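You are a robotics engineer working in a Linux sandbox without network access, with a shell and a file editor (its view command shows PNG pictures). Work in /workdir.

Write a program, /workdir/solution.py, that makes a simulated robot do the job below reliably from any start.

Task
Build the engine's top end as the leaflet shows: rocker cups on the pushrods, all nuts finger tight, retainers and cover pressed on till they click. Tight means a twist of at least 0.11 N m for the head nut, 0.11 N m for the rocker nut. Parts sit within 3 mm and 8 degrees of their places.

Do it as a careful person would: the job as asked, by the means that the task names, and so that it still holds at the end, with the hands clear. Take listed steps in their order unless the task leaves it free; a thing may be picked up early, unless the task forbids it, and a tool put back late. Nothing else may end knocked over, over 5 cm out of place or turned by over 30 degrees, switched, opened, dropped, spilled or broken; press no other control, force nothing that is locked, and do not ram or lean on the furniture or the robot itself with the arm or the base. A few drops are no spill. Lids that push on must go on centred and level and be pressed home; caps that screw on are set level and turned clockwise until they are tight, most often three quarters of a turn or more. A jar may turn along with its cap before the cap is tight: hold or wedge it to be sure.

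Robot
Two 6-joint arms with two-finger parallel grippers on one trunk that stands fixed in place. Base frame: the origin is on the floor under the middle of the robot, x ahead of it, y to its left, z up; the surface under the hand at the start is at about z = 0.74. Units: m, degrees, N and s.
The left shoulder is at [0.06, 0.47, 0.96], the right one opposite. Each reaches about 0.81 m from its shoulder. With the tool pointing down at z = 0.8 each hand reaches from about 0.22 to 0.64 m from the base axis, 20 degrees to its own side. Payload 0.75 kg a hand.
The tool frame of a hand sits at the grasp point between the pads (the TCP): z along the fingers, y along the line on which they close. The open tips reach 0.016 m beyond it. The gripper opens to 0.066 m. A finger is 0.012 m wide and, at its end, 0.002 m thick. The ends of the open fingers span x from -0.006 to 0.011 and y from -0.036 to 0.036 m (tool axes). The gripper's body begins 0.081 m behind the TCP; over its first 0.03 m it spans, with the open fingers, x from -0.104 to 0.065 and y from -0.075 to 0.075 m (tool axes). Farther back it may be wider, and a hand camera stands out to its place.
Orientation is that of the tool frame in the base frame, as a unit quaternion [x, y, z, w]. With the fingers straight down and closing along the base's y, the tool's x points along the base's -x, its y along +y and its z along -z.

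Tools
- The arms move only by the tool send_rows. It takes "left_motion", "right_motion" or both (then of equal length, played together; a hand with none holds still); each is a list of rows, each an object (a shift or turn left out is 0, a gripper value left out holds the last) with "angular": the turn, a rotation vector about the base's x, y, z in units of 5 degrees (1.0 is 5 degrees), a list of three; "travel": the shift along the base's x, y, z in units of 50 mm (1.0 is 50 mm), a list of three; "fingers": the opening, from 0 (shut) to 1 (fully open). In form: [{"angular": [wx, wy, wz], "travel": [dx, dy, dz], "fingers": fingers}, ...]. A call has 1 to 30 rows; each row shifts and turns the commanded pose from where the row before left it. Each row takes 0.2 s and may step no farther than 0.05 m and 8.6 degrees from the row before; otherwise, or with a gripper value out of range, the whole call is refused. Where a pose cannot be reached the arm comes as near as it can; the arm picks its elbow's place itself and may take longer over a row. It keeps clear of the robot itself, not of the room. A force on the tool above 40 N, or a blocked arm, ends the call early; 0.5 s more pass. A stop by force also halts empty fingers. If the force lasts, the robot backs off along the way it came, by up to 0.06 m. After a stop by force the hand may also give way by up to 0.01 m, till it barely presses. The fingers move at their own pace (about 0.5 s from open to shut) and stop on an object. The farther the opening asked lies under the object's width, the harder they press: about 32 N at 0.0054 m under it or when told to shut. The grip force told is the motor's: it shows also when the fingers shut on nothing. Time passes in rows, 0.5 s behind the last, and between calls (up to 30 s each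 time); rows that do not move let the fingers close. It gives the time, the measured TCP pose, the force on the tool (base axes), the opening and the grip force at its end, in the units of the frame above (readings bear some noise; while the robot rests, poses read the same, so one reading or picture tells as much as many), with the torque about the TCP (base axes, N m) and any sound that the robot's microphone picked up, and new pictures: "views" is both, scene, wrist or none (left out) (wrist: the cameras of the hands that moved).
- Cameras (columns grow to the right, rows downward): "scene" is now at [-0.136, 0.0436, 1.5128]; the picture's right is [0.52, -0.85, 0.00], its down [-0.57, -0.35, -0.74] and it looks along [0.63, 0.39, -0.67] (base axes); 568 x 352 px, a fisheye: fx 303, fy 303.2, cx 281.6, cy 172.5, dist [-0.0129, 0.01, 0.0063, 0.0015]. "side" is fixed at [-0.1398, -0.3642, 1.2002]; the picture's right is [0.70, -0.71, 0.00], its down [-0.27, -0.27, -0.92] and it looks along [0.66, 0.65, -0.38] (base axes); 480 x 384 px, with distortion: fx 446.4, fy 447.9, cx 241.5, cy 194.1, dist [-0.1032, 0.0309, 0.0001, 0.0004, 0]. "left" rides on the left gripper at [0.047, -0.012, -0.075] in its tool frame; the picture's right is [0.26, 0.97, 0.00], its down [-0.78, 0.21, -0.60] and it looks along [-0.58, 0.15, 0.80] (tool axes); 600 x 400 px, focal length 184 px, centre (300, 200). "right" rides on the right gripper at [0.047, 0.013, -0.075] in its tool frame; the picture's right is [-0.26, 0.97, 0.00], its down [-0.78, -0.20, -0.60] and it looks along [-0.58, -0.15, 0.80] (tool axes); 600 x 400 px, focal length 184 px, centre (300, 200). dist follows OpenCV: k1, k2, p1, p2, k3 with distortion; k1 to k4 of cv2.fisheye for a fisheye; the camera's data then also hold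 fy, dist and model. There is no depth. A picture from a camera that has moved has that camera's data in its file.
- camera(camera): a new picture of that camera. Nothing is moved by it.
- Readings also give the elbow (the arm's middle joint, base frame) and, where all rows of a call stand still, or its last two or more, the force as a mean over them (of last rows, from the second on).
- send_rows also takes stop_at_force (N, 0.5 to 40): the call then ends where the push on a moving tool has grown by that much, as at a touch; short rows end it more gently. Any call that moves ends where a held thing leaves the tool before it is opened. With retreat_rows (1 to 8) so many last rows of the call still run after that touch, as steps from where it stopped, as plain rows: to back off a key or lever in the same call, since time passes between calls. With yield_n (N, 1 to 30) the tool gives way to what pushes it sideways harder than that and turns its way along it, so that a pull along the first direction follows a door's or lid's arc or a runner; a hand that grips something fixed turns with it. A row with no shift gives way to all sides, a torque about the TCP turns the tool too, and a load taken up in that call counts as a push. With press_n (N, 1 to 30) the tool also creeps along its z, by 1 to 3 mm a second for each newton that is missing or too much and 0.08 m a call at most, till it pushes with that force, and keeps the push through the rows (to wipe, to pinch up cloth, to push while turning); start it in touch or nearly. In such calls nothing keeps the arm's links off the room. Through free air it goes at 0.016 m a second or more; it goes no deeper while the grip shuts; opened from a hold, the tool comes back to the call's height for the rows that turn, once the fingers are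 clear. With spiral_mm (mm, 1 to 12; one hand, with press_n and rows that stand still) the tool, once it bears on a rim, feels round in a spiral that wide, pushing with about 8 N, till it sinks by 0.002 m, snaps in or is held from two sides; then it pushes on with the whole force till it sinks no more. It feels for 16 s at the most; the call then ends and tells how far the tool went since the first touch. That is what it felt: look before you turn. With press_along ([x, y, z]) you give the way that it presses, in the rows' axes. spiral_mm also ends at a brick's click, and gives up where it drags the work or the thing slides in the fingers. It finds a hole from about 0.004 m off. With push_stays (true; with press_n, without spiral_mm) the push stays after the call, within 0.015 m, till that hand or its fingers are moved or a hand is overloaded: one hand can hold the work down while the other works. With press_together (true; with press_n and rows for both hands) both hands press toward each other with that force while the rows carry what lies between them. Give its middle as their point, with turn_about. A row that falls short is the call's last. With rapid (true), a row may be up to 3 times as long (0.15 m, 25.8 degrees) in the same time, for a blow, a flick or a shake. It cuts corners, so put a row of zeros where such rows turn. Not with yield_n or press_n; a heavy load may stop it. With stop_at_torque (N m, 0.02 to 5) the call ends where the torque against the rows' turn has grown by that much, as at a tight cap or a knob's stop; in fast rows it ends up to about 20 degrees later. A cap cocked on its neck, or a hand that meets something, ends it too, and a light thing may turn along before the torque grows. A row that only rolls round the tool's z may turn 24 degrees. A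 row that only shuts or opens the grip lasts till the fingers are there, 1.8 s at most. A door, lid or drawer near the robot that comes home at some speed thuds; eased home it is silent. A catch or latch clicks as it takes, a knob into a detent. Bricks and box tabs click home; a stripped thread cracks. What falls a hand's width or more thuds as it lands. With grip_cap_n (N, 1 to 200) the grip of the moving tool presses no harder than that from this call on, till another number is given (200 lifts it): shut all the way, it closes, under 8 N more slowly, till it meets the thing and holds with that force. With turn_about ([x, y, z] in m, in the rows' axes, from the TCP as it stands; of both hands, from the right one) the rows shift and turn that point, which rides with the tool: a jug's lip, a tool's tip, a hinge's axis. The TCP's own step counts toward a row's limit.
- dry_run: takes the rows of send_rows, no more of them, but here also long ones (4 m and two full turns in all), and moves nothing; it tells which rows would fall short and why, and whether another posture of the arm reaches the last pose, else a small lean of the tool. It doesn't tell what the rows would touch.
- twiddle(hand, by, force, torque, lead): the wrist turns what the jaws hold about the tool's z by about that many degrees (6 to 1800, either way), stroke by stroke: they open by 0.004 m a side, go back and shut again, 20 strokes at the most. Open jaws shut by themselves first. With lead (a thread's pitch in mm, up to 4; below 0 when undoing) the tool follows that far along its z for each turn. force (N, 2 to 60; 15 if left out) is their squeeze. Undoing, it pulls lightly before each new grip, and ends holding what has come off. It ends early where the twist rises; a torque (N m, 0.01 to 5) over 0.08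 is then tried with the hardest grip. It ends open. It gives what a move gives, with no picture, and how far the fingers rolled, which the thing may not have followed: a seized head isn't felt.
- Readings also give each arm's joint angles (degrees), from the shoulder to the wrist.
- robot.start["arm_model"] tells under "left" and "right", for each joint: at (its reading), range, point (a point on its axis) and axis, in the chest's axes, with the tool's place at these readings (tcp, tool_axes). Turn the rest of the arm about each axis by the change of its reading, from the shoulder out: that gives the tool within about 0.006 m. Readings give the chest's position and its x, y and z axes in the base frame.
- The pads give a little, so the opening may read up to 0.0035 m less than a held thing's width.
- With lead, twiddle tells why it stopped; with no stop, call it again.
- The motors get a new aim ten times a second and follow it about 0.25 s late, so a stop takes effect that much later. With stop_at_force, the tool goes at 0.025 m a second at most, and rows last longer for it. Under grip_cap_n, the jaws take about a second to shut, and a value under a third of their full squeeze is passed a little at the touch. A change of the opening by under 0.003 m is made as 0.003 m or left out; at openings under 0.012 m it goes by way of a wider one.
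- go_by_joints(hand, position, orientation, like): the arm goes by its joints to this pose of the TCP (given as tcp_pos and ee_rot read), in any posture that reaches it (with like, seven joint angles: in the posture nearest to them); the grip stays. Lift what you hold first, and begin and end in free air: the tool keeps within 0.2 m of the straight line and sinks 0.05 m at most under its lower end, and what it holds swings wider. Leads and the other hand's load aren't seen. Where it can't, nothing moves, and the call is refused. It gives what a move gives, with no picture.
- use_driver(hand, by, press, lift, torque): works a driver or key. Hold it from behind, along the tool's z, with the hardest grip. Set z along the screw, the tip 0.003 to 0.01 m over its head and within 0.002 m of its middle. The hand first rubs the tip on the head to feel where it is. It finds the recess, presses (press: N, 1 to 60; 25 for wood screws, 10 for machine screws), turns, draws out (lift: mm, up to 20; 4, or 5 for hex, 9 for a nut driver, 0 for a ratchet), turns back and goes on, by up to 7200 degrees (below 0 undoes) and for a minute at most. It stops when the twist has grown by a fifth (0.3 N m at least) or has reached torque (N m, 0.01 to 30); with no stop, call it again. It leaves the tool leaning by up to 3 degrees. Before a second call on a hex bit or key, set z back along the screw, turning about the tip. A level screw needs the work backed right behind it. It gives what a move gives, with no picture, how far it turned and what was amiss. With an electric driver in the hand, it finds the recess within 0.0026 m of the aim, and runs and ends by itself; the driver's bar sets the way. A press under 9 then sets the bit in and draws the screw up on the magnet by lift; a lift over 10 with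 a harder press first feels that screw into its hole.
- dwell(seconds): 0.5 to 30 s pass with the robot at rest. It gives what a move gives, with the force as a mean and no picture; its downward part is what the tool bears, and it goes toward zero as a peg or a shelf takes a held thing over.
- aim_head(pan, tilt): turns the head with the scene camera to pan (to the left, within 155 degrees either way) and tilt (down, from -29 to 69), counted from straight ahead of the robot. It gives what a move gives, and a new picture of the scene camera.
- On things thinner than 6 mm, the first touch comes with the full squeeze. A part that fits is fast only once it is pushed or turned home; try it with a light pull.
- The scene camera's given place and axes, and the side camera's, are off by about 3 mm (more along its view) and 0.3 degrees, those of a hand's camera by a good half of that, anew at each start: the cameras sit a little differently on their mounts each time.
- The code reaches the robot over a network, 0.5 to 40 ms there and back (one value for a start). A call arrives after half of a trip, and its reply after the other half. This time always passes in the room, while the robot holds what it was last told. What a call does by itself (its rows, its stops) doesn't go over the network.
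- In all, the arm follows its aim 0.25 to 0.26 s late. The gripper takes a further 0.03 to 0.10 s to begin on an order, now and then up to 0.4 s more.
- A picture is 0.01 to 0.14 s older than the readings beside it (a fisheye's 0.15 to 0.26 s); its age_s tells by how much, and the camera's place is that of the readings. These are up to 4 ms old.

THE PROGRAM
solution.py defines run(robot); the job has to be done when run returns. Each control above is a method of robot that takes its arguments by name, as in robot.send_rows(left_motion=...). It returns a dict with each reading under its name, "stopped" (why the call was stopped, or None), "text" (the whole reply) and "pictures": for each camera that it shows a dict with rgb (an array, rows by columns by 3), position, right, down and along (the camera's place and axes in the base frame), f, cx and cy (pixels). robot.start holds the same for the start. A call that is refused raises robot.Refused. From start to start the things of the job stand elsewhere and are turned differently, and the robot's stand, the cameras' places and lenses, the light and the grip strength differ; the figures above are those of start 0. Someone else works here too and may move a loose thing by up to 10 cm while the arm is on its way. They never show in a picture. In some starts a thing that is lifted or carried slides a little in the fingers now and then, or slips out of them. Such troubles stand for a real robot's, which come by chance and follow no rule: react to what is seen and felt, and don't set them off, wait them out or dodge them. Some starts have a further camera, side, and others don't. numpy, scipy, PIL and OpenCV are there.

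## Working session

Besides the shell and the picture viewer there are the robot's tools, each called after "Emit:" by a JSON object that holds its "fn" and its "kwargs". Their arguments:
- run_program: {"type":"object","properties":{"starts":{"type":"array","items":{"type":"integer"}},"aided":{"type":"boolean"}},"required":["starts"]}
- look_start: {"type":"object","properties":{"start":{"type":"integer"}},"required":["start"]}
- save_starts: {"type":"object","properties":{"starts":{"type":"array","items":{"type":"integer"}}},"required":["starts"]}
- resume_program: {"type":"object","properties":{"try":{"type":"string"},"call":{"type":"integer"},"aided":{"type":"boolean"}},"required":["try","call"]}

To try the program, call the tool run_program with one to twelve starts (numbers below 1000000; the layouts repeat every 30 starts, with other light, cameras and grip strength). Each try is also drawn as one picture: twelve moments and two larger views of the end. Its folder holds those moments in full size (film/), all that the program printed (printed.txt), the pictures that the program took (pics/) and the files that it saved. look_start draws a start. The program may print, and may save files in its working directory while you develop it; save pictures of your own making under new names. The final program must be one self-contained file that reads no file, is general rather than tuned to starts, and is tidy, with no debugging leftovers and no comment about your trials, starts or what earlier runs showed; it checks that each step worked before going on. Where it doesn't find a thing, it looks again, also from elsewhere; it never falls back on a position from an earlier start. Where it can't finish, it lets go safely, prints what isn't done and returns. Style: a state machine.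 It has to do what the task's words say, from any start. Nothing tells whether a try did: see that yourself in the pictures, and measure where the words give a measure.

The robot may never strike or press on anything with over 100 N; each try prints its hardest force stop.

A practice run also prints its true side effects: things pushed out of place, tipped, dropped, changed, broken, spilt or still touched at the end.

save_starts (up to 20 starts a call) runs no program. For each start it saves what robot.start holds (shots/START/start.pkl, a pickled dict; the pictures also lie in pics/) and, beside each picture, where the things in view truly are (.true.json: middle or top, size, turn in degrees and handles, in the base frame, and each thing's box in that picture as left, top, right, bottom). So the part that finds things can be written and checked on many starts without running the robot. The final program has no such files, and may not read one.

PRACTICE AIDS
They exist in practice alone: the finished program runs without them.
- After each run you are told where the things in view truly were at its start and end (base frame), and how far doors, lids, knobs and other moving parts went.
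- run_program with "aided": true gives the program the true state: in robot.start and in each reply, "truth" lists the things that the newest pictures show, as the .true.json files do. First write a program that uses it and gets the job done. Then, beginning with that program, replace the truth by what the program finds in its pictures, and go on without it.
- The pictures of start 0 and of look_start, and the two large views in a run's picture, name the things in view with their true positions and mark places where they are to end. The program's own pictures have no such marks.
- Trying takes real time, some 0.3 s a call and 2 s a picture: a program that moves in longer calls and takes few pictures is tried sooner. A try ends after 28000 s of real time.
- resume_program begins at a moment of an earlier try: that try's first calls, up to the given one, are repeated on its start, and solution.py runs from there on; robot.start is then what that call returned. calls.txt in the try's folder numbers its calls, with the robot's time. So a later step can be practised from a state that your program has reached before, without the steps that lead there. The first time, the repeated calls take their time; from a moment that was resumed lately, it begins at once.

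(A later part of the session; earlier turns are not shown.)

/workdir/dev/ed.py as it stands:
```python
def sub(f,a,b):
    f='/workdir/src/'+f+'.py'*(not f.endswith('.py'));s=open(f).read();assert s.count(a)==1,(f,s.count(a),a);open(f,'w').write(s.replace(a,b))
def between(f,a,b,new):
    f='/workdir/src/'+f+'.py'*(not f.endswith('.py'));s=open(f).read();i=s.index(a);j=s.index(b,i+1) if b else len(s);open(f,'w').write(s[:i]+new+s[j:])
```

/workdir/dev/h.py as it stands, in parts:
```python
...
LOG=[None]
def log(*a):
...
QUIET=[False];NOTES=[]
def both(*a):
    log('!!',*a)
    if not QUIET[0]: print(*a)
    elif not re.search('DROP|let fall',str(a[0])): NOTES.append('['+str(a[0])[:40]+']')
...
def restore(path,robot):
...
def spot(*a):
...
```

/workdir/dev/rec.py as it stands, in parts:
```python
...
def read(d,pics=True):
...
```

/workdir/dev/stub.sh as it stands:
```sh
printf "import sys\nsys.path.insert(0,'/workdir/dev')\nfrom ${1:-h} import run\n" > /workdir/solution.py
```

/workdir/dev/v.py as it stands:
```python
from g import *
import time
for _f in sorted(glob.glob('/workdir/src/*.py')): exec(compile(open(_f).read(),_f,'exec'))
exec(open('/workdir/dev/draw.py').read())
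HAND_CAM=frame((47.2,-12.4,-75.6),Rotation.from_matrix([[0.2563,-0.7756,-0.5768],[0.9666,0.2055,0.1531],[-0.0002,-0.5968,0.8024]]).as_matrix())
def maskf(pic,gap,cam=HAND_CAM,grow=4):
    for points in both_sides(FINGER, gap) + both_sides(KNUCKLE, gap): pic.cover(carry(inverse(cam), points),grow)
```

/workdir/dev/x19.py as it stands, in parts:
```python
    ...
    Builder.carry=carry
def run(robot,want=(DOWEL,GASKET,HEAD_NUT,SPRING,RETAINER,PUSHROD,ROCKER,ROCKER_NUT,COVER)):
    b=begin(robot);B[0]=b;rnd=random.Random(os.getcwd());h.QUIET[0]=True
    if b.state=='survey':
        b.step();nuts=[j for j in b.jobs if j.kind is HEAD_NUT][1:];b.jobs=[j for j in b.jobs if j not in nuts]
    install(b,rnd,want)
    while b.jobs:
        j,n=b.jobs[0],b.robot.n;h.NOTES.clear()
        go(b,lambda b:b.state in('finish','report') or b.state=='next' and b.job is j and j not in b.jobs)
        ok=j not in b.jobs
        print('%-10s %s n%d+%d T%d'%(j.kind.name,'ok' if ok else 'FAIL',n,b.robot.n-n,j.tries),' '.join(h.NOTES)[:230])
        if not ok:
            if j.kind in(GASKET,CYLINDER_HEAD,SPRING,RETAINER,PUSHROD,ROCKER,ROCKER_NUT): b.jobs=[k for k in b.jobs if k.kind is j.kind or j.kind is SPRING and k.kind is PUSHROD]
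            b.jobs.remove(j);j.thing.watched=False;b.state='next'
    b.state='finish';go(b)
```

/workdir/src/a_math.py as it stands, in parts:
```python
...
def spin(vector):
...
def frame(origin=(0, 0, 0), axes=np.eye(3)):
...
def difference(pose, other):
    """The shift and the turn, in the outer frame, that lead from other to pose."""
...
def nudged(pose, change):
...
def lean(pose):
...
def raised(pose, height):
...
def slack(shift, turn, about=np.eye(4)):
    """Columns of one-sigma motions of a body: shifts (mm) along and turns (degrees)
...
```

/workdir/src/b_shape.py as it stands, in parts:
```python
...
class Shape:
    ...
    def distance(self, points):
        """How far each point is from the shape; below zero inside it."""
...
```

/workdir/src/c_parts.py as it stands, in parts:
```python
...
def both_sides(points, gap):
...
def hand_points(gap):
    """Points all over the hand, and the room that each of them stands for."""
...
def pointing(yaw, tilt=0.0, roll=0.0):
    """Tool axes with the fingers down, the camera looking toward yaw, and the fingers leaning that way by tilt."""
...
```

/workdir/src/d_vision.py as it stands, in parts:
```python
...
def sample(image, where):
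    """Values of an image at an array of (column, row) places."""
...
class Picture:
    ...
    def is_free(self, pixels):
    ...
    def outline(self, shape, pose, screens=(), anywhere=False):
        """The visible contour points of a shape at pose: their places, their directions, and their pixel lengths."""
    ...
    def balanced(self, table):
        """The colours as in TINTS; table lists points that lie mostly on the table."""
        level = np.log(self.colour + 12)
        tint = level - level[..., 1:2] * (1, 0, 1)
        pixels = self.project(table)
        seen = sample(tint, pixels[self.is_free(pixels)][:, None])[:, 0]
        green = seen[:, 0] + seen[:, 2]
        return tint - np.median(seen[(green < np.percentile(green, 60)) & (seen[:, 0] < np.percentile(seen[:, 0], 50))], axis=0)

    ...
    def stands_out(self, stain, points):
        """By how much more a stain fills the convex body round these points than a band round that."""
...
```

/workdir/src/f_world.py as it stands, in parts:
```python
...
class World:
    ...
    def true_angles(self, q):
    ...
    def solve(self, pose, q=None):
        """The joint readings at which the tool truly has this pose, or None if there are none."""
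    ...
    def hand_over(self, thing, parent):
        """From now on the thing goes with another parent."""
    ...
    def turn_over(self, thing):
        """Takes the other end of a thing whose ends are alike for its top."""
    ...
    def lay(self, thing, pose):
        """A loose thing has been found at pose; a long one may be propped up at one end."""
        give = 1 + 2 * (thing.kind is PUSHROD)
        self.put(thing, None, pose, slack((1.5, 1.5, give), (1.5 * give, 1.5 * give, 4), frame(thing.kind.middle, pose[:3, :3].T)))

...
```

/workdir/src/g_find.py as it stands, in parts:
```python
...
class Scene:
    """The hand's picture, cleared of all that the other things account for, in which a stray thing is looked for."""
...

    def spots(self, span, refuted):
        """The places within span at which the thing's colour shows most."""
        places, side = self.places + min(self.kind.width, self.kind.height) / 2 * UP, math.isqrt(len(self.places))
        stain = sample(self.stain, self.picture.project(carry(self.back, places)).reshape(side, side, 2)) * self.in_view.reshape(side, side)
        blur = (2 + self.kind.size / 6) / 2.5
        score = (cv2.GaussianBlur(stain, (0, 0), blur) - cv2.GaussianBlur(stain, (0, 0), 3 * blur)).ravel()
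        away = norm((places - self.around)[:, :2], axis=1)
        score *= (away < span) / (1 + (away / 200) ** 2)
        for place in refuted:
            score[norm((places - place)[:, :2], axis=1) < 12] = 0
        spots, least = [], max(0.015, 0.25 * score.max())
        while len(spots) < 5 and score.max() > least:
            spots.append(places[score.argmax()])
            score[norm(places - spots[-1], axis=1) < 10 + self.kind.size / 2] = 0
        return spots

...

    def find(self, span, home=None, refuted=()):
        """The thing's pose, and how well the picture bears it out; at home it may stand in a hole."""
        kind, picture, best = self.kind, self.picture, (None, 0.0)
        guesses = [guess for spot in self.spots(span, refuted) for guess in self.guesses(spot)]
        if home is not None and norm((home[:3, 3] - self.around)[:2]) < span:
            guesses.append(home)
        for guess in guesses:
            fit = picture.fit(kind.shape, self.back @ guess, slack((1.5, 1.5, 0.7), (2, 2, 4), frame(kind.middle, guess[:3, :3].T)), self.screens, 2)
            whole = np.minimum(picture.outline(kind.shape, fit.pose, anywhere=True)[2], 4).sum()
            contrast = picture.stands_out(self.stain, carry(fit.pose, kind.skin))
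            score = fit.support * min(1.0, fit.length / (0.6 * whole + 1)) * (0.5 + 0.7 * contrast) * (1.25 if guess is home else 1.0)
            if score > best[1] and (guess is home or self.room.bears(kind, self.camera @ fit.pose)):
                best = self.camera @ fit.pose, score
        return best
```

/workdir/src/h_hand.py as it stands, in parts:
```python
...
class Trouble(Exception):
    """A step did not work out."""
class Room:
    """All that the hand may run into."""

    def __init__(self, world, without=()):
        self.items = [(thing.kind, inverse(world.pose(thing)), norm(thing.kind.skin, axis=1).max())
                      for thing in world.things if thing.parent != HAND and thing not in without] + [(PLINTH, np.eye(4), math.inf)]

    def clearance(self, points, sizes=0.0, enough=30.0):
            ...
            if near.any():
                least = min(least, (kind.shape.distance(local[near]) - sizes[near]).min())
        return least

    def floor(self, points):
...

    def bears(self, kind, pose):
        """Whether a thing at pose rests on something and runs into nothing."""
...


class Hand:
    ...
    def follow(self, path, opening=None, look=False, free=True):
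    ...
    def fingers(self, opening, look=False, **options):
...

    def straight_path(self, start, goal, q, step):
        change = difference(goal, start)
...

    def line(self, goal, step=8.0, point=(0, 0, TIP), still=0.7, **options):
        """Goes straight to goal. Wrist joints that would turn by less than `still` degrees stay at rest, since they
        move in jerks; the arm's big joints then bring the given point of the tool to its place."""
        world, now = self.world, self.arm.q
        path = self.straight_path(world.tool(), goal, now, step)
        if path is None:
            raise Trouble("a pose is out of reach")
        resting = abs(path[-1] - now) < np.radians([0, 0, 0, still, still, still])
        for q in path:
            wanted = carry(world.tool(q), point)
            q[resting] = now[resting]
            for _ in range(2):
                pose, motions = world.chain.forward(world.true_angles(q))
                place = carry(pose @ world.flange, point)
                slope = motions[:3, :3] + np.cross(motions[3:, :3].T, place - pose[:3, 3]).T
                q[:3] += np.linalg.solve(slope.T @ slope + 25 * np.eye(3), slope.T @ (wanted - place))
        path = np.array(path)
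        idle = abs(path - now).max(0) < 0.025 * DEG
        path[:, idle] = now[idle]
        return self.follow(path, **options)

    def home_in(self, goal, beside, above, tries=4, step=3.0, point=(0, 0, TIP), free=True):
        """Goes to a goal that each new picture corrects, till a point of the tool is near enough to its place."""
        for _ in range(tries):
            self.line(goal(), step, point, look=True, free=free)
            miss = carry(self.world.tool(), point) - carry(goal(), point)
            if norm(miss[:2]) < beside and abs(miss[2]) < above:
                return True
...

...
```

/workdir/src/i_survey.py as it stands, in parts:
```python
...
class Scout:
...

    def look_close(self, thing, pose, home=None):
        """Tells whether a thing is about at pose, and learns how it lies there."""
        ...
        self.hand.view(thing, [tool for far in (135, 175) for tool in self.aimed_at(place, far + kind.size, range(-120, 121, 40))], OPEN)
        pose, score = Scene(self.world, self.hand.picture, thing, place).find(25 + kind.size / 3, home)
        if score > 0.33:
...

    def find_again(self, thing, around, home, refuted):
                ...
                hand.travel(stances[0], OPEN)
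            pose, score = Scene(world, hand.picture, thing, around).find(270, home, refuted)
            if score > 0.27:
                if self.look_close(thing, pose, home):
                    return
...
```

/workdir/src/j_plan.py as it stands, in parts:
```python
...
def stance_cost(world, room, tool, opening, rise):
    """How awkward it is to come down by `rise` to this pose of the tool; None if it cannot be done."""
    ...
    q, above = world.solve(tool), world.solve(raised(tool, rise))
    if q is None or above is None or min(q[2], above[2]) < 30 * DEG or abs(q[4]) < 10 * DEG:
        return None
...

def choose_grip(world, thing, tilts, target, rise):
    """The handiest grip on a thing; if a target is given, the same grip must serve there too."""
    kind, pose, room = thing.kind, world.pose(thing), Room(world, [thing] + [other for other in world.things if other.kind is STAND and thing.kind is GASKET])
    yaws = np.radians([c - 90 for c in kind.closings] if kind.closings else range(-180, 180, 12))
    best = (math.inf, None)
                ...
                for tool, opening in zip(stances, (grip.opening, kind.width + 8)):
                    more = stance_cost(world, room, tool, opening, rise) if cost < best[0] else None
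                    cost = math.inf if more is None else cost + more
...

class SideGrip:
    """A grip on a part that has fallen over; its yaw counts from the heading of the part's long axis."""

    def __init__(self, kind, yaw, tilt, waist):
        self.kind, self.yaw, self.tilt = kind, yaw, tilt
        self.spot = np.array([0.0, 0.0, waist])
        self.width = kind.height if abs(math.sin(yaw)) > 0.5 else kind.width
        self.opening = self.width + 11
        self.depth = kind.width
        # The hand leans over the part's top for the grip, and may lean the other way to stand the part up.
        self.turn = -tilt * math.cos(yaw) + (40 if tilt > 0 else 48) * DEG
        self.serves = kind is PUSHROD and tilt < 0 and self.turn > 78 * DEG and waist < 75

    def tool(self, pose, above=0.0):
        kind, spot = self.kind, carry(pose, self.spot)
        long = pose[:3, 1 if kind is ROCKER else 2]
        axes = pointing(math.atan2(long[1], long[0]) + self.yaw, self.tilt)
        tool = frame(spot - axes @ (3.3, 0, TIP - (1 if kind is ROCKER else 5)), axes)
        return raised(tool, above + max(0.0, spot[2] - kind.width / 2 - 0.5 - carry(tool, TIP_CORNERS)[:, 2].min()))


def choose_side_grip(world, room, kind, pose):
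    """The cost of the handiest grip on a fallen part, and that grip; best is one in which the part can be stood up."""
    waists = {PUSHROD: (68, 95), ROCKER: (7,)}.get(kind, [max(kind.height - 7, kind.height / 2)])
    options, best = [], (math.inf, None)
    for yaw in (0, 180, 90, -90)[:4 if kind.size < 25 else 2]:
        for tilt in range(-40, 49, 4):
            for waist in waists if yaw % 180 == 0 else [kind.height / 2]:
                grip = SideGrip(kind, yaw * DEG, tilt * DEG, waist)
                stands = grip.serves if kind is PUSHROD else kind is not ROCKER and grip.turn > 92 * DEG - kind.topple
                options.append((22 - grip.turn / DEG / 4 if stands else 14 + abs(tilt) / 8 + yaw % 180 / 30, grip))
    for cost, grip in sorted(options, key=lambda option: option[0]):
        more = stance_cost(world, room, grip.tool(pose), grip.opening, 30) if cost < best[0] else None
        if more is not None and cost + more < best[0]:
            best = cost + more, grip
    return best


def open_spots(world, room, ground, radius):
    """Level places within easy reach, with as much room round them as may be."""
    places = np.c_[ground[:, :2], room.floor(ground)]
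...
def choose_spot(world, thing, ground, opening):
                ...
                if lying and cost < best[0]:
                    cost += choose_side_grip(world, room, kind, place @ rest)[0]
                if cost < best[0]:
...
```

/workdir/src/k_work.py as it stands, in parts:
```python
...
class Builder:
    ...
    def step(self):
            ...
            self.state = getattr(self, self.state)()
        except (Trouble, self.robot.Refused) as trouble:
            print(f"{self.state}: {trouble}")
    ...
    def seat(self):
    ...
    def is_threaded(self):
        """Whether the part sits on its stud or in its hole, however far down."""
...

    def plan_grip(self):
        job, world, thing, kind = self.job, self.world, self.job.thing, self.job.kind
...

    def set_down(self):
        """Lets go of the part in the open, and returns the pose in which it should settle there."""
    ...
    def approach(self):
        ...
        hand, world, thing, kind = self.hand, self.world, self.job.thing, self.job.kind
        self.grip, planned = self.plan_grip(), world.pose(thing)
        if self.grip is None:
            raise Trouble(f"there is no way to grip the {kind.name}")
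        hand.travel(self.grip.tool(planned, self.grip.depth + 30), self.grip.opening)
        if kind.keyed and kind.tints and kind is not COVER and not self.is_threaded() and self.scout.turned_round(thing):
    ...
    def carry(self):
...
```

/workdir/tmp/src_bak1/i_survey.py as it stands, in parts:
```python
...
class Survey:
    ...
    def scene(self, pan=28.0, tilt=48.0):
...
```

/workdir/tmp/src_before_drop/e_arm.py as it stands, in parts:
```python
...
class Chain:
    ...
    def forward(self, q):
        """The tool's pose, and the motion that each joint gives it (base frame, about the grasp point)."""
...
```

```bash
cd /workdir; cat > /tmp/e.py <<'E'
from ed import *
between('j_plan','class SideGrip:','def open_spots(','''class SideGrip:
    """A grip on a part that has fallen over; its yaw counts from the heading of the part's long axis."""

    def __init__(self, kind, yaw, tilt, waist, floor, cramped):
        self.kind, self.yaw, self.tilt, self.floor = kind, yaw, tilt, floor
        self.spot = np.array([0.0, 0.0, waist])
        self.width = kind.height if abs(math.sin(yaw)) > 0.7 else kind.width
        self.opening = self.width + (5 if cramped else 11) + 10 * abs(math.sin(2 * yaw))
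        self.depth = kind.width
        self.bite = 1 if kind is ROCKER else 2 if cramped else 5    # how far the fingertips reach beyond the spot
        # The hand leans over the part's top for the grip, and may lean the other way to stand the part up.
        self.turn = -tilt * math.cos(yaw) + (40 if tilt > 0 else 48) * DEG
        self.serves = kind is PUSHROD and tilt < 0 and self.turn > 78 * DEG and 60 < waist < 75

    def tool(self, pose, above=0.0):
        long = pose[:3, 1 if self.kind is ROCKER else 2]
        axes = pointing(math.atan2(long[1], long[0]) + self.yaw, self.tilt)
        tool = frame(carry(pose, self.spot) - axes @ (3.3, 0, TIP - self.bite), axes)
        return raised(tool, above + max(0.0, self.floor - 0.5 - carry(tool, TIP_CORNERS)[:, 2].min()))


def choose_side_grip(world, room, kind, pose, most=math.inf):
    """The cost of the handiest grip on a fallen part, and that grip; best is one in which the part can be stood up."""
    waists = {PUSHROD: (68, 82, 95), ROCKER: (7,)}.get(kind, [max(kind.height - 7, kind.height / 2)])
    options, best = [], (most, None)
    for yaw in (0, 180, 90, -90)[:4 if kind.size < 25 else 2]:
        for waist in waists if yaw % 180 == 0 else [kind.height / 2]:
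            floor = room.floor(carry(pose, [(0, 0, waist)]))[0]
            for skew, cramped, awkward in ((0, False, 0), (0, True, 6), (20, True, 9), (-20, True, 9)):
                for tilt in range(-40, 49, 4):
                    grip = SideGrip(kind, (yaw + skew) * DEG, tilt * DEG, waist, floor, cramped)
                    stands = grip.serves if kind is PUSHROD else kind is not ROCKER and grip.turn > 92 * DEG - kind.topple
                    options.append((awkward + (22 - grip.turn / DEG / 4 if stands else 14 + abs(tilt) / 8 + yaw % 180 / 30), grip))
    for cost, grip in sorted(options, key=lambda option: option[0]):
        more = stance_cost(world, room, grip.tool(pose), grip.opening, 30) if cost < best[0] else None
        if more is not None and cost + more < best[0]:
            best = cost + more, grip
    return best if best[1] else (math.inf, None)


''')
sub('j_plan','''                    cost += choose_side_grip(world, room, kind, place @ rest)[0]''','''                    cost += choose_side_grip(world, room, kind, place @ rest, min(best[0] - cost, 8 if kind is PUSHROD else 18))[0]''')
sub('j_plan','''    if q is None or above is None or min(q[2], above[2]) < 30 * DEG or abs(q[4]) < 10 * DEG:''','''    if q is None or above is None or min(q[2], above[2]) < 30 * DEG or abs(q[4]) < 10 * DEG or max(abs(q[5]), abs(above[5])) > 160 * DEG:''')
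between('h_hand','    def straight_path(self','    def home_in(','''    def line(self, goal, step=8.0, point=(0, 0, TIP), still=0.7, **options):
        """Goes straight to goal. Wrist joints that would turn by less than `still` degrees stay at rest, since they
        move in jerks; so does a wrist that cannot follow. The arm's big joints bring a point of the tool to its place."""
        world, now, start = self.world, self.arm.q, self.world.tool()
        change = difference(goal, start)
        count = int(max(norm(change[:3]) / step, norm(change[3:]) / (6 * DEG))) + 1
        poses, path = [nudged(start, share * change) for share in np.arange(1, count + 1) / count], [now]
        for pose in poses:
            q = world.solve(pose, path[-1])
            path.append(path[-1] if q is None else q)
        path = np.array(path[1:])
        resting = abs(path[-1] - now) < np.radians([0, 0, 0, still, still, still])
        path[:, resting] = now[resting]
        for q, wanted in zip(path, poses):
            for _ in range(3):
                pose, motions = world.chain.forward(world.true_angles(q))
                place = carry(pose @ world.flange, point)
                slope = motions[:3, :3] + np.cross(motions[3:, :3].T, place - pose[:3, 3]).T
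                q[:3] += np.linalg.solve(slope.T @ slope + 25 * np.eye(3), slope.T @ (carry(wanted, point) - place))
                q[2] = max(q[2], 17 * DEG)
            if norm(carry(world.tool(q), point) - carry(wanted, point)) > 3:
                raise Trouble("a pose is out of reach")
        idle = abs(path - now).max(0) < 0.025 * DEG
        path[:, idle] = now[idle]
        return self.follow(path, **options)

''')
sub('f_world','''        give = 1 + 2 * (thing.kind is PUSHROD)
''','''        give = 3 if thing.kind is PUSHROD and carry(pose, thing.kind.middle)[2] > TABLE + 5 else 1
''')
sub('f_world','''(1.5 * give, 1.5 * give, 4)''','''(give, give, 4)''')
sub('d_vision','''        seen = sample(tint, pixels[self.is_free(pixels)][:, None])[:, 0]
''','''        free = self.is_free(pixels) if len(pixels) else []
        seen = sample(tint, pixels[free][:, None])[:, 0] if np.sum(free) > 20 else tint[::9, ::9].reshape(-1, 3)
''')
between('g_find','    def find(self','','''    def weigh(self, guess, at_home=False):
        """The thing's pose near a guess, and how well the picture bears it out; at home it may stand in a hole."""
        kind, picture = self.kind, self.picture
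        motions = slack((1.5, 1.5, 0.7), (2, 2, 4), frame(kind.middle, guess[:3, :3].T))
        fit = picture.fit(kind.shape, self.back @ guess, motions, self.screens, 2)
        whole = np.minimum(picture.outline(kind.shape, fit.pose, anywhere=True)[2], 4).sum()
        contrast = picture.stands_out(self.stain, carry(fit.pose, kind.skin))
        score = fit.support * min(1.0, fit.length / (0.6 * whole + 1)) * (0.5 + 0.7 * contrast)
        return self.camera @ fit.pose, score * (1.25 if at_home else self.room.bears(kind, self.camera @ fit.pose))

    def find(self, span, home=None, refuted=(), other=None):
        """The likeliest pose of the thing within span, and its score; another scene that shows the place has a say in it."""
        scenes = [self] + [other] * bool(other)
        guesses = [guess for scene in scenes for spot in scene.spots(self.around, span, refuted) for guess in scene.guesses(spot)]
        if home is not None and norm((home[:3, 3] - self.around)[:2]) < span:
            guesses.append(home)
        best = (None, 0.0)
        for guess in guesses:
            poses, scores = zip(*[scene.weigh(guess, guess is home) for scene in scenes])
            if min(scores) > 0 and np.mean(scores) > best[1]:
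                best = poses[np.argmax(np.multiply(scores, (1.3, 1)[:len(scores)]))], np.mean(scores)
        return best
''')
sub('g_find','''    def spots(self, span, refuted):
        """The places within span at which the thing's colour shows most."""''','''    def spots(self, around, span, refuted):
        """The places within span round a place at which the thing's colour shows most."""''')
sub('g_find','''        away = norm((places - self.around)[:, :2], axis=1)''','''        away = norm((places - around)[:, :2], axis=1)''')
sub('i_survey','''    def look_close(self, thing, pose, home=None):''','''    def look_close(self, thing, pose, home=None, scene=None):''')
sub('i_survey','''.find(25 + kind.size / 3, home)''','''.find(25 + kind.size / 3, home, other=scene)''')
sub('i_survey','''            pose, score = Scene(world, hand.picture, thing, around).find(270, home, refuted)
            if score > 0.27:
                if self.look_close(thing, pose, home):''','''            scene = Scene(world, hand.picture, thing, around)
            pose, score = scene.find(270, home, refuted)
            if score > 0.27:
                if self.look_close(thing, pose, home, scene):''')
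sub('k_work','''        except (Trouble, self.robot.Refused) as trouble:''','''        except (Trouble, self.robot.Refused, ValueError) as trouble:''')
E
cd dev; PYTHONPATH=. python3 /tmp/e.py; cat > t18.py <<'E'
from h import *
import h
h.LOG[0]=open('/dev/null','w')
class R: Refused=Exception
for a in sys.argv[1:]:
    d,n=a.split(':');b=restore(sorted(glob.glob('/workdir/runs/%s/ck_%04d*'%(d,int(n))))[0],R());t=time.process_time()
    g=b.plan_grip();w=b.world;th=b.job.thing
    print(a,th.kind.name,carry(w.pose(th),th.kind.middle).round(0),'lean %.0f'%(lean(w.pose(th))/DEG),g and ('yaw %.0f tilt %.0f waist %.0f open %.0f'%(g.yaw/DEG,g.tilt/DEG,g.spot[2],g.opening),g.serves),'%.1fs'%(time.process_time()-t))
E
python3 t18.py 044_start1:385 044_start3:91 044_start3:453 044_start4:62 044_start4:416 044_start4:477 044_start3:419
```

```text
044_start1:385 pushrod [574.  60. 761.] lean 91 None 0.1s
044_start3:91 dowel [480. 189. 745.] lean 91 ('yaw 20 tilt -36 waist 13 open 21', False) 2.1s
044_start3:453 pushrod [625. -31. 742.] lean 89 None 0.1s
044_start4:62 dowel [454. 240. 745.] lean 90 None 3.8s
044_start4:416 pushrod [560. 521. 736.] lean 85 ('yaw 0 tilt -36 waist 68 open 17', True) 0.7s
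044_start4:477 pushrod [548.  87. 743.] lean 88 ('yaw 0 tilt -8 waist 95 open 11', False) 1.7s
044_start3:419 pushrod [518.  91. 761.] lean 90 ('yaw 180 tilt 0 waist 82 open 17', False) 0.4s
```

```bash
cd /workdir; cat > /tmp/e.py <<'E'
from ed import *
sub('j_plan','def __init__(self, kind, yaw, tilt, waist, floor, cramped):\n        self.kind, self.yaw, self.tilt, self.floor = kind, yaw, tilt, floor','def __init__(self, kind, yaw, tilt, roll, waist, floor, cramped):\n        self.kind, self.yaw, self.tilt, self.roll, self.floor = kind, yaw, tilt, roll, floor')
sub('j_plan','''        axes = pointing(math.atan2(long[1], long[0]) + self.yaw, self.tilt)
''','''        axes = spin(self.roll * long) @ pointing(math.atan2(long[1], long[0]) + self.yaw, self.tilt)
''')
sub('j_plan','''        return raised(tool, above + max(0.0, self.floor - 0.5 - carry(tool, TIP_CORNERS)[:, 2].min()))''','''        lowest = carry(tool, np.concatenate(both_sides(TIP_CORNERS, self.width)))[:, 2].min()
        return raised(tool, above + max(0.0, self.floor - 0.5 - lowest))''')
sub('j_plan','''            for skew, cramped, awkward in ((0, False, 0), (0, True, 6), (20, True, 9), (-20, True, 9)):
                for tilt in range(-40, 49, 4):
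                    grip = SideGrip(kind, (yaw + skew) * DEG, tilt * DEG, waist, floor, cramped)
''','''            for skew, roll, cramped in [(0, 0, False)] + [(skew, roll, True) for skew in (0, 20, -20) for roll in (0, 20, -20)]:
                awkward = 6 * cramped + (abs(skew) + 2 * abs(roll)) / 7
                for tilt in range(-40, 49, 4 + 4 * bool(skew or roll)):
                    grip = SideGrip(kind, (yaw + skew) * DEG, tilt * DEG, roll * DEG, waist, floor, cramped)
''')
sub('j_plan',"and 60 < waist < 75","and 60 < waist < 75 and not roll")
E
cd dev; PYTHONPATH=. python3 /tmp/e.py; python3 t18.py 044_start1:385 044_start3:453 044_start4:62; python3 - <<'E'
from h import *
import h
h.LOG[0]=open('/dev/null','w')
class R: Refused=Exception
b=restore(sorted(glob.glob('/workdir/runs/044_start4/ck_0062*'))[0],R());w=b.world;th=b.job.thing;pose=w.pose(th);room=Room(w,[th]);print(pose[:3,2].round(2))
for yaw in(90,-90):
  for tilt in range(-40,49,8):
    g=SideGrip(DOWEL,yaw*DEG,tilt*DEG,0,10,740,True);T=g.tool(pose);q=w.solve(T);pts,sz=hand_points(g.opening);c=carry(T,pts)
    o=[]
    for k,back,_ in room.items:
        d=k.shape.distance(carry(back,c))-sz
        if d.min()<0:o.append('%s %.0f z%.0f'%(k.name,d.min(),pts[d.argmin(),2]))
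    print(yaw,tilt,None if q is None else (q/DEG).round(0),o)
E
```

```text
044_start1:385 pushrod [574.  60. 761.] lean 91 ('yaw 180 tilt 0 waist 95 open 11', False) 0.7s
044_start3:453 pushrod [625. -31. 742.] lean 89 None 0.1s
044_start4:62 dowel [454. 240. 745.] lean 90 None 6.6s
[ 0.98 -0.2   0.  ]
90 -40 [11. 42. 99. 58. 54. 51.] ['block -44 z-81', 'tray -0 z16']
90 -32 [14. 40. 99. 50. 50. 60.] ['block -45 z-81', 'tray -1 z16']
90 -24 [17. 38. 99. 39. 47. 72.] ['block -40 z-81', 'tray -1 z16']
90 -16 [21. 37. 98. 27. 45. 84.] ['block -26 z-81', 'tray -1 z16']
90 -8 [25. 37. 96. 15. 47. 97.] ['block -14 z-55', 'tray -1 z12']
90 0 [ 28.  38.  94.   4.  50. 108.] ['block -9 z-81', 'tray -1 z12']
90 8 [ 32.  40.  91.  -5.  54. 117.] ['block -10 z-81', 'tray -1 z12']
90 16 [ 35.  42.  87. -13.  60. 125.] ['block -10 z-81', 'tray -2 z8']
90 24 [ 38.  46.  83. -19.  67. 130.] ['block -8 z-81', 'tray -3 z8']
90 32 [ 41.  49.  78. -24.  74. 134.] ['tray -4 z8', 'spring -2 z-29', 'spring -4 z-62']
90 40 [ 43.  54.  73. -29.  81. 137.] ['tray -4 z8', 'spring -4 z-29', 'spring -11 z-62', 'pushrod -2 z-150']
90 48 [ 45.  58.  68. -33.  89. 138.] ['tray -14 z-110', 'spring -4 z-29', 'spring -14 z-66', 'retainer -4 z-81']
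-90 -40 [ 43.  55.  72. -29.  81. -43.] ['tray -18 z-110', 'spring -4 z-22', 'spring -0 z-81', 'pushrod -1 z-150', 'rocker -7 z-81']
-90 -32 [ 41.  50.  77. -24.  74. -46.] ['tray -21 z-81', 'spring -4 z-29', 'rocker -4 z-81']
-90 -24 [ 38.  46.  82. -19.  67. -49.] ['tray -8 z-81', 'spring -0 z-22', 'pushrod -2 z-110']
-90 -16 [ 36.  43.  86. -12.  61. -55.] ['block -7 z-81', 'tray -3 z8']
-90 -8 [ 32.  41.  90.  -5.  55. -62.] ['block -8 z-81', 'tray -2 z12']
-90 0 [ 29.  39.  93.   4.  50. -71.] ['block -10 z-62', 'tray -2 z12']
-90 8 [ 25.  38.  95.  15.  47. -82.] ['block -19 z-62', 'tray -1 z12']
-90 16 [ 22.  37.  97.  27.  46. -95.] ['block -30 z-62', 'tray -1 z12']
-90 24 [  18.   38.   99.   39.   47. -107.] ['block -41 z-62', 'tray -1 z16']
-90 32 [  15.   40.   99.   50.   50. -119.] ['block -45 z-80', 'tray -0 z16']
-90 40 [  11.   42.   99.   58.   54. -128.] ['block -46 z-81', 'tray -0 z16']
-90 48 [   9.   45.   98.   65.   60. -136.] ['block -46 z-70', 'tray -0 z16']
```

```bash
cd /workdir; cat > /tmp/e.py <<'E'
from ed import *
sub('h_hand','''    """All that the hand may run into."""

    def __init__(self, world, without=()):
''','''    """All that the hand may run into; in a tight corner, things may have to give by a few millimetres."""

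    def __init__(self, world, without=(), give=0.0):
        self.give = give
''')
sub('h_hand','''(kind.shape.distance(local[near]) - sizes[near]).min())''','''(kind.shape.distance(local[near]) - sizes[near]).min() + self.give)''')
sub('j_plan','def choose_grip(world, thing, tilts, target, rise):','def choose_grip(world, room, thing, tilts, target):')
sub('j_plan','''    kind, pose, room = thing.kind, world.pose(thing), Room(world, [thing] + [other for other in world.things if other.kind is STAND and thing.kind is GASKET])
''','''    kind, pose = thing.kind, world.pose(thing)
''')
sub('j_plan','more = stance_cost(world, room, tool, opening, rise) if cost < best[0] else None','more = stance_cost(world, room, tool, opening, kind.rise) if cost < best[0] else None')
between('k_work','    def plan_grip(self):','    def set_down(','''    def plan_grip(self, give=0.0):
        job, world, thing, kind = self.job, self.world, self.job.thing, self.job.kind
        pose, threaded = world.pose(thing), self.is_threaded()
        room = Room(world, [thing] + [other for other in world.things if other.kind is STAND and kind is GASKET], give)
        if lean(pose) < 40 * DEG:
            target = raised(self.seat(), max(job.stop, 0)) if kind.keyed and not threaded else None
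            return choose_grip(world, room, thing, [0] if kind.pitch and threaded else range(0, 52, 4), target)
        ends = [choose_side_grip(world, room, kind, end) for end in [pose] + [pose @ kind.over_end] * kind.even]
        if ends[-1][0] < ends[0][0]:
            world.turn_over(thing)
        return min(ends, key=lambda end: end[0])[1]

''')
sub('k_work','''        self.grip, planned = self.plan_grip(), world.pose(thing)
        if self.grip is None:
            raise Trouble(f"there is no way to grip the {kind.name}")
''','''        grip = self.plan_grip() or self.plan_grip(give=4.0)
        if grip is None:
            print(f"approach: there is no way to grip the {kind.name} as it seems to lie")
            return "search"
        self.grip, planned = grip, world.pose(thing)
''')
E
cd dev; PYTHONPATH=. python3 /tmp/e.py; python3 t18.py 044_start4:62; python3 - <<'E'
s=open('x19.py').read()
s=s.replace("def run(robot,want=(DOWEL,GASKET,HEAD_NUT,SPRING,RETAINER,PUSHROD,ROCKER,ROCKER_NUT,COVER)):","def run(robot,want=(DOWEL,GASKET,HEAD_NUT,SPRING,RETAINER,PUSHROD,ROCKER,ROCKER_NUT,COVER),skip=()):")
s=s.replace("if j not in nuts]","if j not in nuts and j.kind not in skip]")
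s=s.replace("        print('%-10s","        if j.kind in want or not ok: print('%-10s")
s=s.replace("' '.join(h.NOTES)[:230]","' '.join(k for i,k in enumerate(h.NOTES) if k not in h.NOTES[max(0,i-3):i] or k[0]!='[')[:200]")
s=s.replace("            b.jobs.remove(j);","            if b.hand.held: b.world.hand_over(j.thing,None);b.hand.fingers(OPEN)\n            b.jobs.remove(j);")
open('x19.py','w').write(s)
open('x20.py','w').write('''import x19
from h import *
def run(robot): x19.run(robot,(DOWEL,PUSHROD),(HEAD_NUT,ROCKER,ROCKER_NUT,COVER))
''')
s=open('h.py').read()
s=s.replace("def both(*a):\n","def both(*a):\n    if sys.exc_info()[0] and issubclass(sys.exc_info()[0],ValueError): log(traceback.format_exc())\n")
open('h.py','w').write(s)
E
cd ..; sh dev/stub.sh x20
```

```text
044_start4:62 dowel [454. 240. 745.] lean 90 None 6.2s
```

Emit:
{"fn": "run_program", "kwargs": {"starts": [1,2,3,4], "aided": true}}

```text
start 1: the program ran to its end; ended at 883 s after 334 calls; force stops 0; side effects: none; picture: runs/045_start1/film.png
truly, at the start (base frame, m): copper head gasket middle [0.357, 0.589, 0.755], turned -86.0 degrees; cylinder head middle [0.526, 0.541, 0.784], turned -101.0 degrees; valve spring middle [0.522, 0.093, 0.761], turned -116.0 degrees; engine pushrod middle [0.523, -0.041, 0.805], turned -116.0 degrees; rocker arm middle [0.448, 0.007, 0.757], turned -116.0 degrees; valve spring middle [0.5, 0.049, 0.761], turned -116.0 degrees; engine pushrod middle [0.499, -0.09, 0.805], turned -116.0 degrees; rocker arm middle [0.429, -0.034, 0.757], turned -116.0 degrees; head nut middle [0.414, 0.146, 0.761], turned -116.0 degrees; head nut middle [0.389, 0.094, 0.761], turned -116.0 degrees; head nut middle [0.363, 0.042, 0.761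], turned -116.0 degrees; head nut middle [0.338, -0.01, 0.761], turned -116.0 degrees; spring retainer middle [0.468, 0.12, 0.754], turned -116.0 degrees; rocker nut middle [0.436, -0.084, 0.757], turned -116.0 degrees; spring retainer middle [0.446, 0.075, 0.754], turned -116.0 degrees; rocker nut middle [0.382, -0.057, 0.757], turned -116.0 degrees
truly, at the end (base frame, m): copper head gasket middle [0.455, 0.34, 0.823], turned -90.0 degrees; cylinder head middle [0.451, 0.339, 0.868], turned -90.0 degrees; valve spring middle [0.432, 0.359, 0.871], turned -95.0 degrees; engine pushrod middle [0.469, 0.503, 0.743], turned -89.0 degrees; rocker arm middle [0.492, 0.019, 0.757], turned -123.0 degrees; valve spring middle [0.431, 0.317, 0.871], turned -83.0 degrees; engine pushrod middle [0.446, -0.011, 0.753], turned -135.0 degrees; rocker arm middle [0.428, -0.033, 0.757], turned -116.0 degrees; head nut middle [0.414, 0.146, 0.761], turned -116.0 degrees; head nut middle [0.389, 0.094, 0.761], turned -116.0 degrees; head nut middle [0.363, 0.042, 0.761], turned -116.0 degrees; head nut middle [0.338, -0.01, 0.761], turned -116.0 degrees; spring retainer middle [0.431, 0.36, 0.886], turned -93.0 degrees; rocker nut middle [0.435, -0.084, 0.757], turned -116.0 degrees; spring retainer middle [0.432, 0.318, 0.886], turned -92.0 degrees; rocker nut middle [0.381, -0.057, 0.757], turned -116.0 degrees
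dowel      FAIL n11+27 T16 0.67/89 0.73/89 [approach: there is no way to grip the do] 0.57/90 0.57/90 0.59/89 0.61/89 0.61/90 0.62/90 0.44/90 0.44/90 0.56/90 0.59/90 0.50/90 0.48/90 0.59/90 0.59/89 0.60/90 0.61/90 0.49/90 0.49/
dowel      ok n38+33 T2 0.47/0 - - - 0.10/89 0.20/90 0.30/0 - 0.41/89 0.41/0
pushrod    FAIL n193+94 T16 0.47/89 0.66/90 set [regrip: the pushrod has left the fingers] 0.74/89 0.84/89 set 0.75/89 [carry: the arm's way is barred] set 0.75/89 set 0.76/89 set
pushrod    FAIL n287+45 T16 0.39/91 0.34/90 [approach: there is no way to grip the pu] 0.37/89 0.20/89 0.37/90 0.43/89 [approach: there is no way to grip the pu] 0.20/89 0.20/89 0.20/89 0.37/90 0.36/89 [approach: there is no way

start 2: the program ran to its end; ended at 1276 s after 484 calls; force stops 1, the hardest at 40 N; side effects: none; picture: runs/045_start2/film.png
truly, at the start (base frame, m): locating dowel middle [0.512, 0.155, 0.76], turned -108.0 degrees; locating dowel middle [0.496, 0.108, 0.76], turned -108.0 degrees; copper head gasket middle [0.33, 0.576, 0.755], turned -113.0 degrees; cylinder head middle [0.505, 0.534, 0.784], turned -65.0 degrees; valve spring middle [0.455, 0.174, 0.761], turned -108.0 degrees; engine pushrod middle [0.474, 0.041, 0.805], turned -108.0 degrees; rocker arm middle [0.394, 0.078, 0.757], turned -108.0 degrees; valve spring middle [0.439, 0.127, 0.761], turned -108.0 degrees; engine pushrod middle [0.457, -0.011, 0.805], turned -108.0 degrees; rocker arm middle [0.38, 0.036, 0.757], turned -108.0 degrees; head nut middle [0.341, 0.211, 0.761], turned -108.0 degrees; head nut middle [0.323, 0.156, 0.761], turned -108.0 degrees; head nut middle [0.305, 0.101, 0.761], turned -108.0 degrees; head nut middle [0.287, 0.046, 0.761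], turned -108.0 degrees; spring retainer middle [0.398, 0.193, 0.754], turned -108.0 degrees; rocker nut middle [0.393, -0.013, 0.757], turned -108.0 degrees
truly, at the end (base frame, m): locating dowel middle [0.445, 0.394, 0.824], turned 127.0 degrees; locating dowel middle [0.445, 0.286, 0.824], turned -104.0 degrees; copper head gasket middle [0.455, 0.339, 0.823], turned -90.0 degrees; cylinder head middle [0.452, 0.341, 0.868], turned -90.0 degrees; valve spring middle [0.432, 0.361, 0.871], turned -119.0 degrees; engine pushrod middle [0.482, 0.362, 0.841], turned -147.0 degrees; rocker arm middle [0.397, 0.082, 0.757], turned -117.0 degrees; valve spring middle [0.432, 0.319, 0.871], turned -79.0 degrees; engine pushrod middle [0.45, 0.51, 0.743], turned -89.0 degrees; rocker arm middle [0.381, 0.036, 0.757], turned -111.0 degrees; head nut middle [0.341, 0.211, 0.761], turned -108.0 degrees; head nut middle [0.323, 0.156, 0.761], turned -108.0 degrees; head nut middle [0.305, 0.101, 0.761], turned -108.0 degrees; head nut middle [0.288, 0.046, 0.761], turned -108.0 degrees; spring retainer middle [0.432, 0.362, 0.886], turned -30.0 degrees; rocker nut middle [0.395, -0.013, 0.757], turned -108.0 degrees
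dowel      ok n11+73 T6 0.44/89 0.39/89 set 0.44/89 set 0.12/90 0.17/90 0.55/90 0.51/89 set 0.50/0
dowel      ok n84+100 T11 0.40/90 0.37/90 set 0.29/90 0.67/89 0.66/89 set [regrip: the dowel has left the fingers] 0.26/90 0.59/89 0.61/89 set 0.31/90 0.24/90 0.59/89 0.54/90 set 0.28/90 0.60/0 0.54/0
pushrod    ok n311+65 T7 0.63/89 0.62/90 [carry: a pose is out of reach] set 0.68/89 set 0.68/89
pushrod    FAIL n376+107 T16 0.80/90 0.75/90 [grasp: the fingers missed the pushrod] 0.39/89 0.61/89 set 0.67/90 [carry: the arm's way is barred] set 0.67/90 set 0.67/89 set 0.68/89 set

start 3: the program ran to its end; ended at 940 s after 372 calls; force stops 0; side effects: none; picture: runs/045_start3/film.png
truly, at the start (base frame, m): locating dowel middle [0.547, 0.152, 0.76], turned -83.0 degrees; locating dowel middle [0.553, 0.103, 0.76], turned -83.0 degrees; copper head gasket middle [0.433, 0.564, 0.755], turned -105.0 degrees; cylinder head middle [0.593, 0.566, 0.784], turned -87.0 degrees; valve spring middle [0.487, 0.145, 0.761], turned -83.0 degrees; engine pushrod middle [0.561, 0.033, 0.805], turned -83.0 degrees; rocker arm middle [0.473, 0.033, 0.757], turned -83.0 degrees; valve spring middle [0.493, 0.095, 0.761], turned -83.0 degrees; engine pushrod middle [0.568, -0.021, 0.805], turned -83.0 degrees; rocker arm middle [0.478, -0.012, 0.757], turned -83.0 degrees; head nut middle [0.368, 0.131, 0.761], turned -83.0 degrees; head nut middle [0.375, 0.073, 0.761], turned -83.0 degrees; head nut middle [0.382, 0.016, 0.761], turned -83.0 degrees; head nut middle [0.389, -0.042, 0.761], turned -83.0 degrees; spring retainer middle [0.428, 0.138, 0.754], turned -83.0 degrees; rocker nut middle [0.511, -0.05, 0.757], turned -83.0 degrees
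truly, at the end (base frame, m): locating dowel middle [0.495, 0.394, 0.824], turned -36.0 degrees; locating dowel middle [0.495, 0.286, 0.824], turned -172.0 degrees; copper head gasket middle [0.505, 0.34, 0.823], turned -90.0 degrees; cylinder head middle [0.502, 0.341, 0.868], turned -90.0 degrees; valve spring middle [0.482, 0.362, 0.871], turned -51.0 degrees; engine pushrod middle [0.531, 0.362, 0.841], turned -57.0 degrees; rocker arm middle [0.472, 0.033, 0.757], turned -83.0 degrees; valve spring middle [0.481, 0.321, 0.871], turned -39.0 degrees; engine pushrod middle [0.474, 0.097, 0.753], turned 21.0 degrees; rocker arm middle [0.478, -0.012, 0.757], turned -83.0 degrees; head nut middle [0.367, 0.131, 0.761], turned -83.0 degrees; head nut middle [0.375, 0.073, 0.761], turned -83.0 degrees; head nut middle [0.382, 0.016, 0.761], turned -83.0 degrees; head nut middle [0.389, -0.042, 0.761], turned -83.0 degrees; spring retainer middle [0.482, 0.362, 0.886], turned -51.0 degrees; rocker nut middle [0.511, -0.05, 0.757], turned -83.0 degrees
dowel      ok n11+55 T4 0.63/89 0.64/89 set 0.53/89 set 0.53/0
dowel      ok n66+60 T4 0.62/90 0.51/90 set 0.60/90 set 0.45/0
pushrod    ok n245+40 T2 0.48/0 0.55/0
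pushrod    FAIL n285+85 T16 0.35/90 0.41/90 [approach: there is no way to grip the pu] 0.27/89 0.22/89 0.25/90 0.25/90 0.33/88 0.33/88 [approach: there is no way to grip the pu] 0.19/90 0.19/90 0.19/90 0.53/90 0.53/90 [approach:

start 4: the program ran to its end; ended at 1008 s after 417 calls; force stops 0; side effects: none; picture: runs/045_start4/film.png
truly, at the start (base frame, m): locating dowel middle [0.513, 0.194, 0.76], turned -93.0 degrees; locating dowel middle [0.51, 0.144, 0.76], turned -93.0 degrees; copper head gasket middle [0.322, 0.485, 0.755], turned -121.0 degrees; cylinder head middle [0.529, 0.512, 0.784], turned -83.0 degrees; valve spring middle [0.453, 0.197, 0.761], turned -93.0 degrees; engine pushrod middle [0.507, 0.075, 0.805], turned -93.0 degrees; rocker arm middle [0.419, 0.089, 0.757], turned -93.0 degrees; valve spring middle [0.45, 0.147, 0.761], turned -93.0 degrees; engine pushrod middle [0.504, 0.02, 0.805], turned -93.0 degrees; rocker arm middle [0.417, 0.044, 0.757], turned -93.0 degrees; head nut middle [0.333, 0.204, 0.761], turned -93.0 degrees; head nut middle [0.33, 0.146, 0.761], turned -93.0 degrees; head nut middle [0.327, 0.088, 0.761], turned -93.0 degrees; head nut middle [0.324, 0.03, 0.761], turned -93.0 degrees; spring retainer middle [0.393, 0.2, 0.754], turned -93.0 degrees; rocker nut middle [0.443, 0.001, 0.757], turned -93.0 degrees
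truly, at the end (base frame, m): locating dowel middle [0.445, 0.394, 0.824], turned 7.0 degrees; locating dowel middle [0.445, 0.286, 0.824], turned -159.0 degrees; copper head gasket middle [0.454, 0.34, 0.823], turned -90.0 degrees; cylinder head middle [0.451, 0.34, 0.868], turned -90.0 degrees; valve spring middle [0.432, 0.361, 0.871], turned 179.0 degrees; engine pushrod middle [0.481, 0.36, 0.841], turned -30.0 degrees; rocker arm middle [0.419, 0.09, 0.757], turned -93.0 degrees; valve spring middle [0.432, 0.319, 0.871], turned -71.0 degrees; engine pushrod middle [0.481, 0.319, 0.841], turned -55.0 degrees; rocker arm middle [0.417, 0.045, 0.757], turned -93.0 degrees; head nut middle [0.332, 0.204, 0.761], turned -93.0 degrees; head nut middle [0.33, 0.146, 0.761], turned -93.0 degrees; head nut middle [0.327, 0.088, 0.761], turned -93.0 degrees; head nut middle [0.324, 0.03, 0.761], turned -93.0 degrees; spring retainer middle [0.431, 0.361, 0.886], turned -152.0 degrees; rocker nut middle [0.443, 0.001, 0.757], turned -93.0 degrees
dowel      ok n11+29 T2 0.42/0 0.39/0
dowel      ok n40+59 T5 0.54/89 0.53/89 set - 0.47/89 0.42/89 set 0.75/0
pushrod    ok n230+84 T10 0.87/90 0.85/90 set 0.70/90 [carry: a pose is out of reach] set 0.64/90 set 0.64/90
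pushrod    ok n314+101 T13 0.62/89 0.71/90 set 0.65/90 [carry: a pose is out of reach] set 0.65/90 set 0.62/90 [carry: the arm's way is barred] set 0.63/90
```

```bash
cd /workdir; f(){ awk -v a=$2 -v b=$3 '/^== /{n=$2} n>=a&&n<=b' runs/$1/log.txt | grep -E "^== .*(carry|insert)|spot|Grip|!!|lift|held" | grep -vE "line err|^== .*lift" | sed -E 's/ +/ /g; s/\[ /[/g; s/\. / /g; s/left [0-9]+ tries//' | cut -c1-135; }; f 045_start4 240 300; echo; f 045_start2 400 440
```

```text
 SideGrip yaw 180 tilt 0 rake 0 [40 37 85 4 59 -18.] [467.6 72.2 754.2] [-88 -22.4 22.4]
 spot tool lean 0 part lean 90 settles [587.5 474.4 742.9] [-87.8 -23.4 23.6] 6s
 250 t625 travel err [1.6 1.2 0.2] [0.1 -0.1 -0.1] F[1 0 0] gap 4.7/33N pushrod:0.59 held [-91.6 0.4 14.3] 90 
 SideGrip yaw 0 tilt -36 rake 0 [-24 41 91 51 56 67.] [589 472.8 742.9] [-88 -23.4 23.3]
== 265 carry pushrod  3 cpu 18
!! carry: a pose is out of reach
== 267 carry pushrod  4 cpu 19
!! carry: a pose is out of reach
== 269 carry pushrod  5 cpu 20
!! carry: a pose is out of reach
 spot tool lean 36 part lean 90 settles [361 586 742.9] [-68.9 69.5 -68.9] 4s
 273 t679 travel err [-3.1 -0.4 -0.5] [-0.1 0.7 0.5] F[-1 0 1] gap 4.7/33N cover:0.96 pushrod:0.53 held [58.9 -0.1 50.4] 54 
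 SideGrip yaw 0 tilt -36 rake 0 [-16 48 76 -2 93 -10.] [363.1 585.6 744.3] [69.8 69.9 69 ]
== 286 carry pushrod  7 cpu 28
!! carry: a pose is out of reach
== 288 carry pushrod  8 cpu 29
!! carry: a pose is out of reach
 spot tool lean 36 part lean 90 settles [361 586 742.9] [69.8 69 69.8] 2s
 291 t716 travel err [-0.2 -0.2 -0.3] [-0.2 -0.3 -0 ] F[1 0 1] gap 4.3/33N cover:0.96 pushrod:0.75 held [55.2 0.9 56 ] 54 
 SideGrip yaw 0 tilt -36 rake 0 [-16 48 76 -2 93 -10.] [362.8 585.5 744.3] [69.9 69.8 68.8]

 SideGrip yaw 0 tilt 0 rake 0 [49 52 53 0 73 11.] [352.9 89.1 762.1] [83.7 41.8 41.2]
 spot tool lean 2 part lean 90 settles [393 506 742.9] [69.2 69.3 69.2] 4s
 411 t1123 travel err [1.7 1.4 0.1] [-0.1 -0.3 -0 ] F[0 0 2] gap 4.7/33N cover:0.71 pushrod:0.82 held [81.5 1.3 25.9] 83 
 SideGrip yaw 0 tilt -36 rake 0 [-5 51 70 -2 95 -5.] [393 508 743.2] [70.1 69.1 68.4]
== 423 carry pushrod  5 cpu 24
!! carry: the arm's way is barred
 spot tool lean 35 part lean 90 settles [393 506 742.9] [68.8 69.6 68.8] 2s
 426 t1156 travel err [0.3 -0.6 -0.2] [-0 -0.2 0.1] F[1 1 0] gap 4.7/33N block:0.82 pushrod:0.77 held [55.3 -0.8 54.2] 55 
 SideGrip yaw 0 tilt -36 rake 0 [-5 51 70 -2 95 -4.] [393.6 506.4 743.2] [69.7 69.1 68.8]
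== 438 carry pushrod  7 cpu 30
!! carry: the arm's way is barred
== 440 carry pushrod  8 cpu 30
!! carry: the arm's way is barred
```

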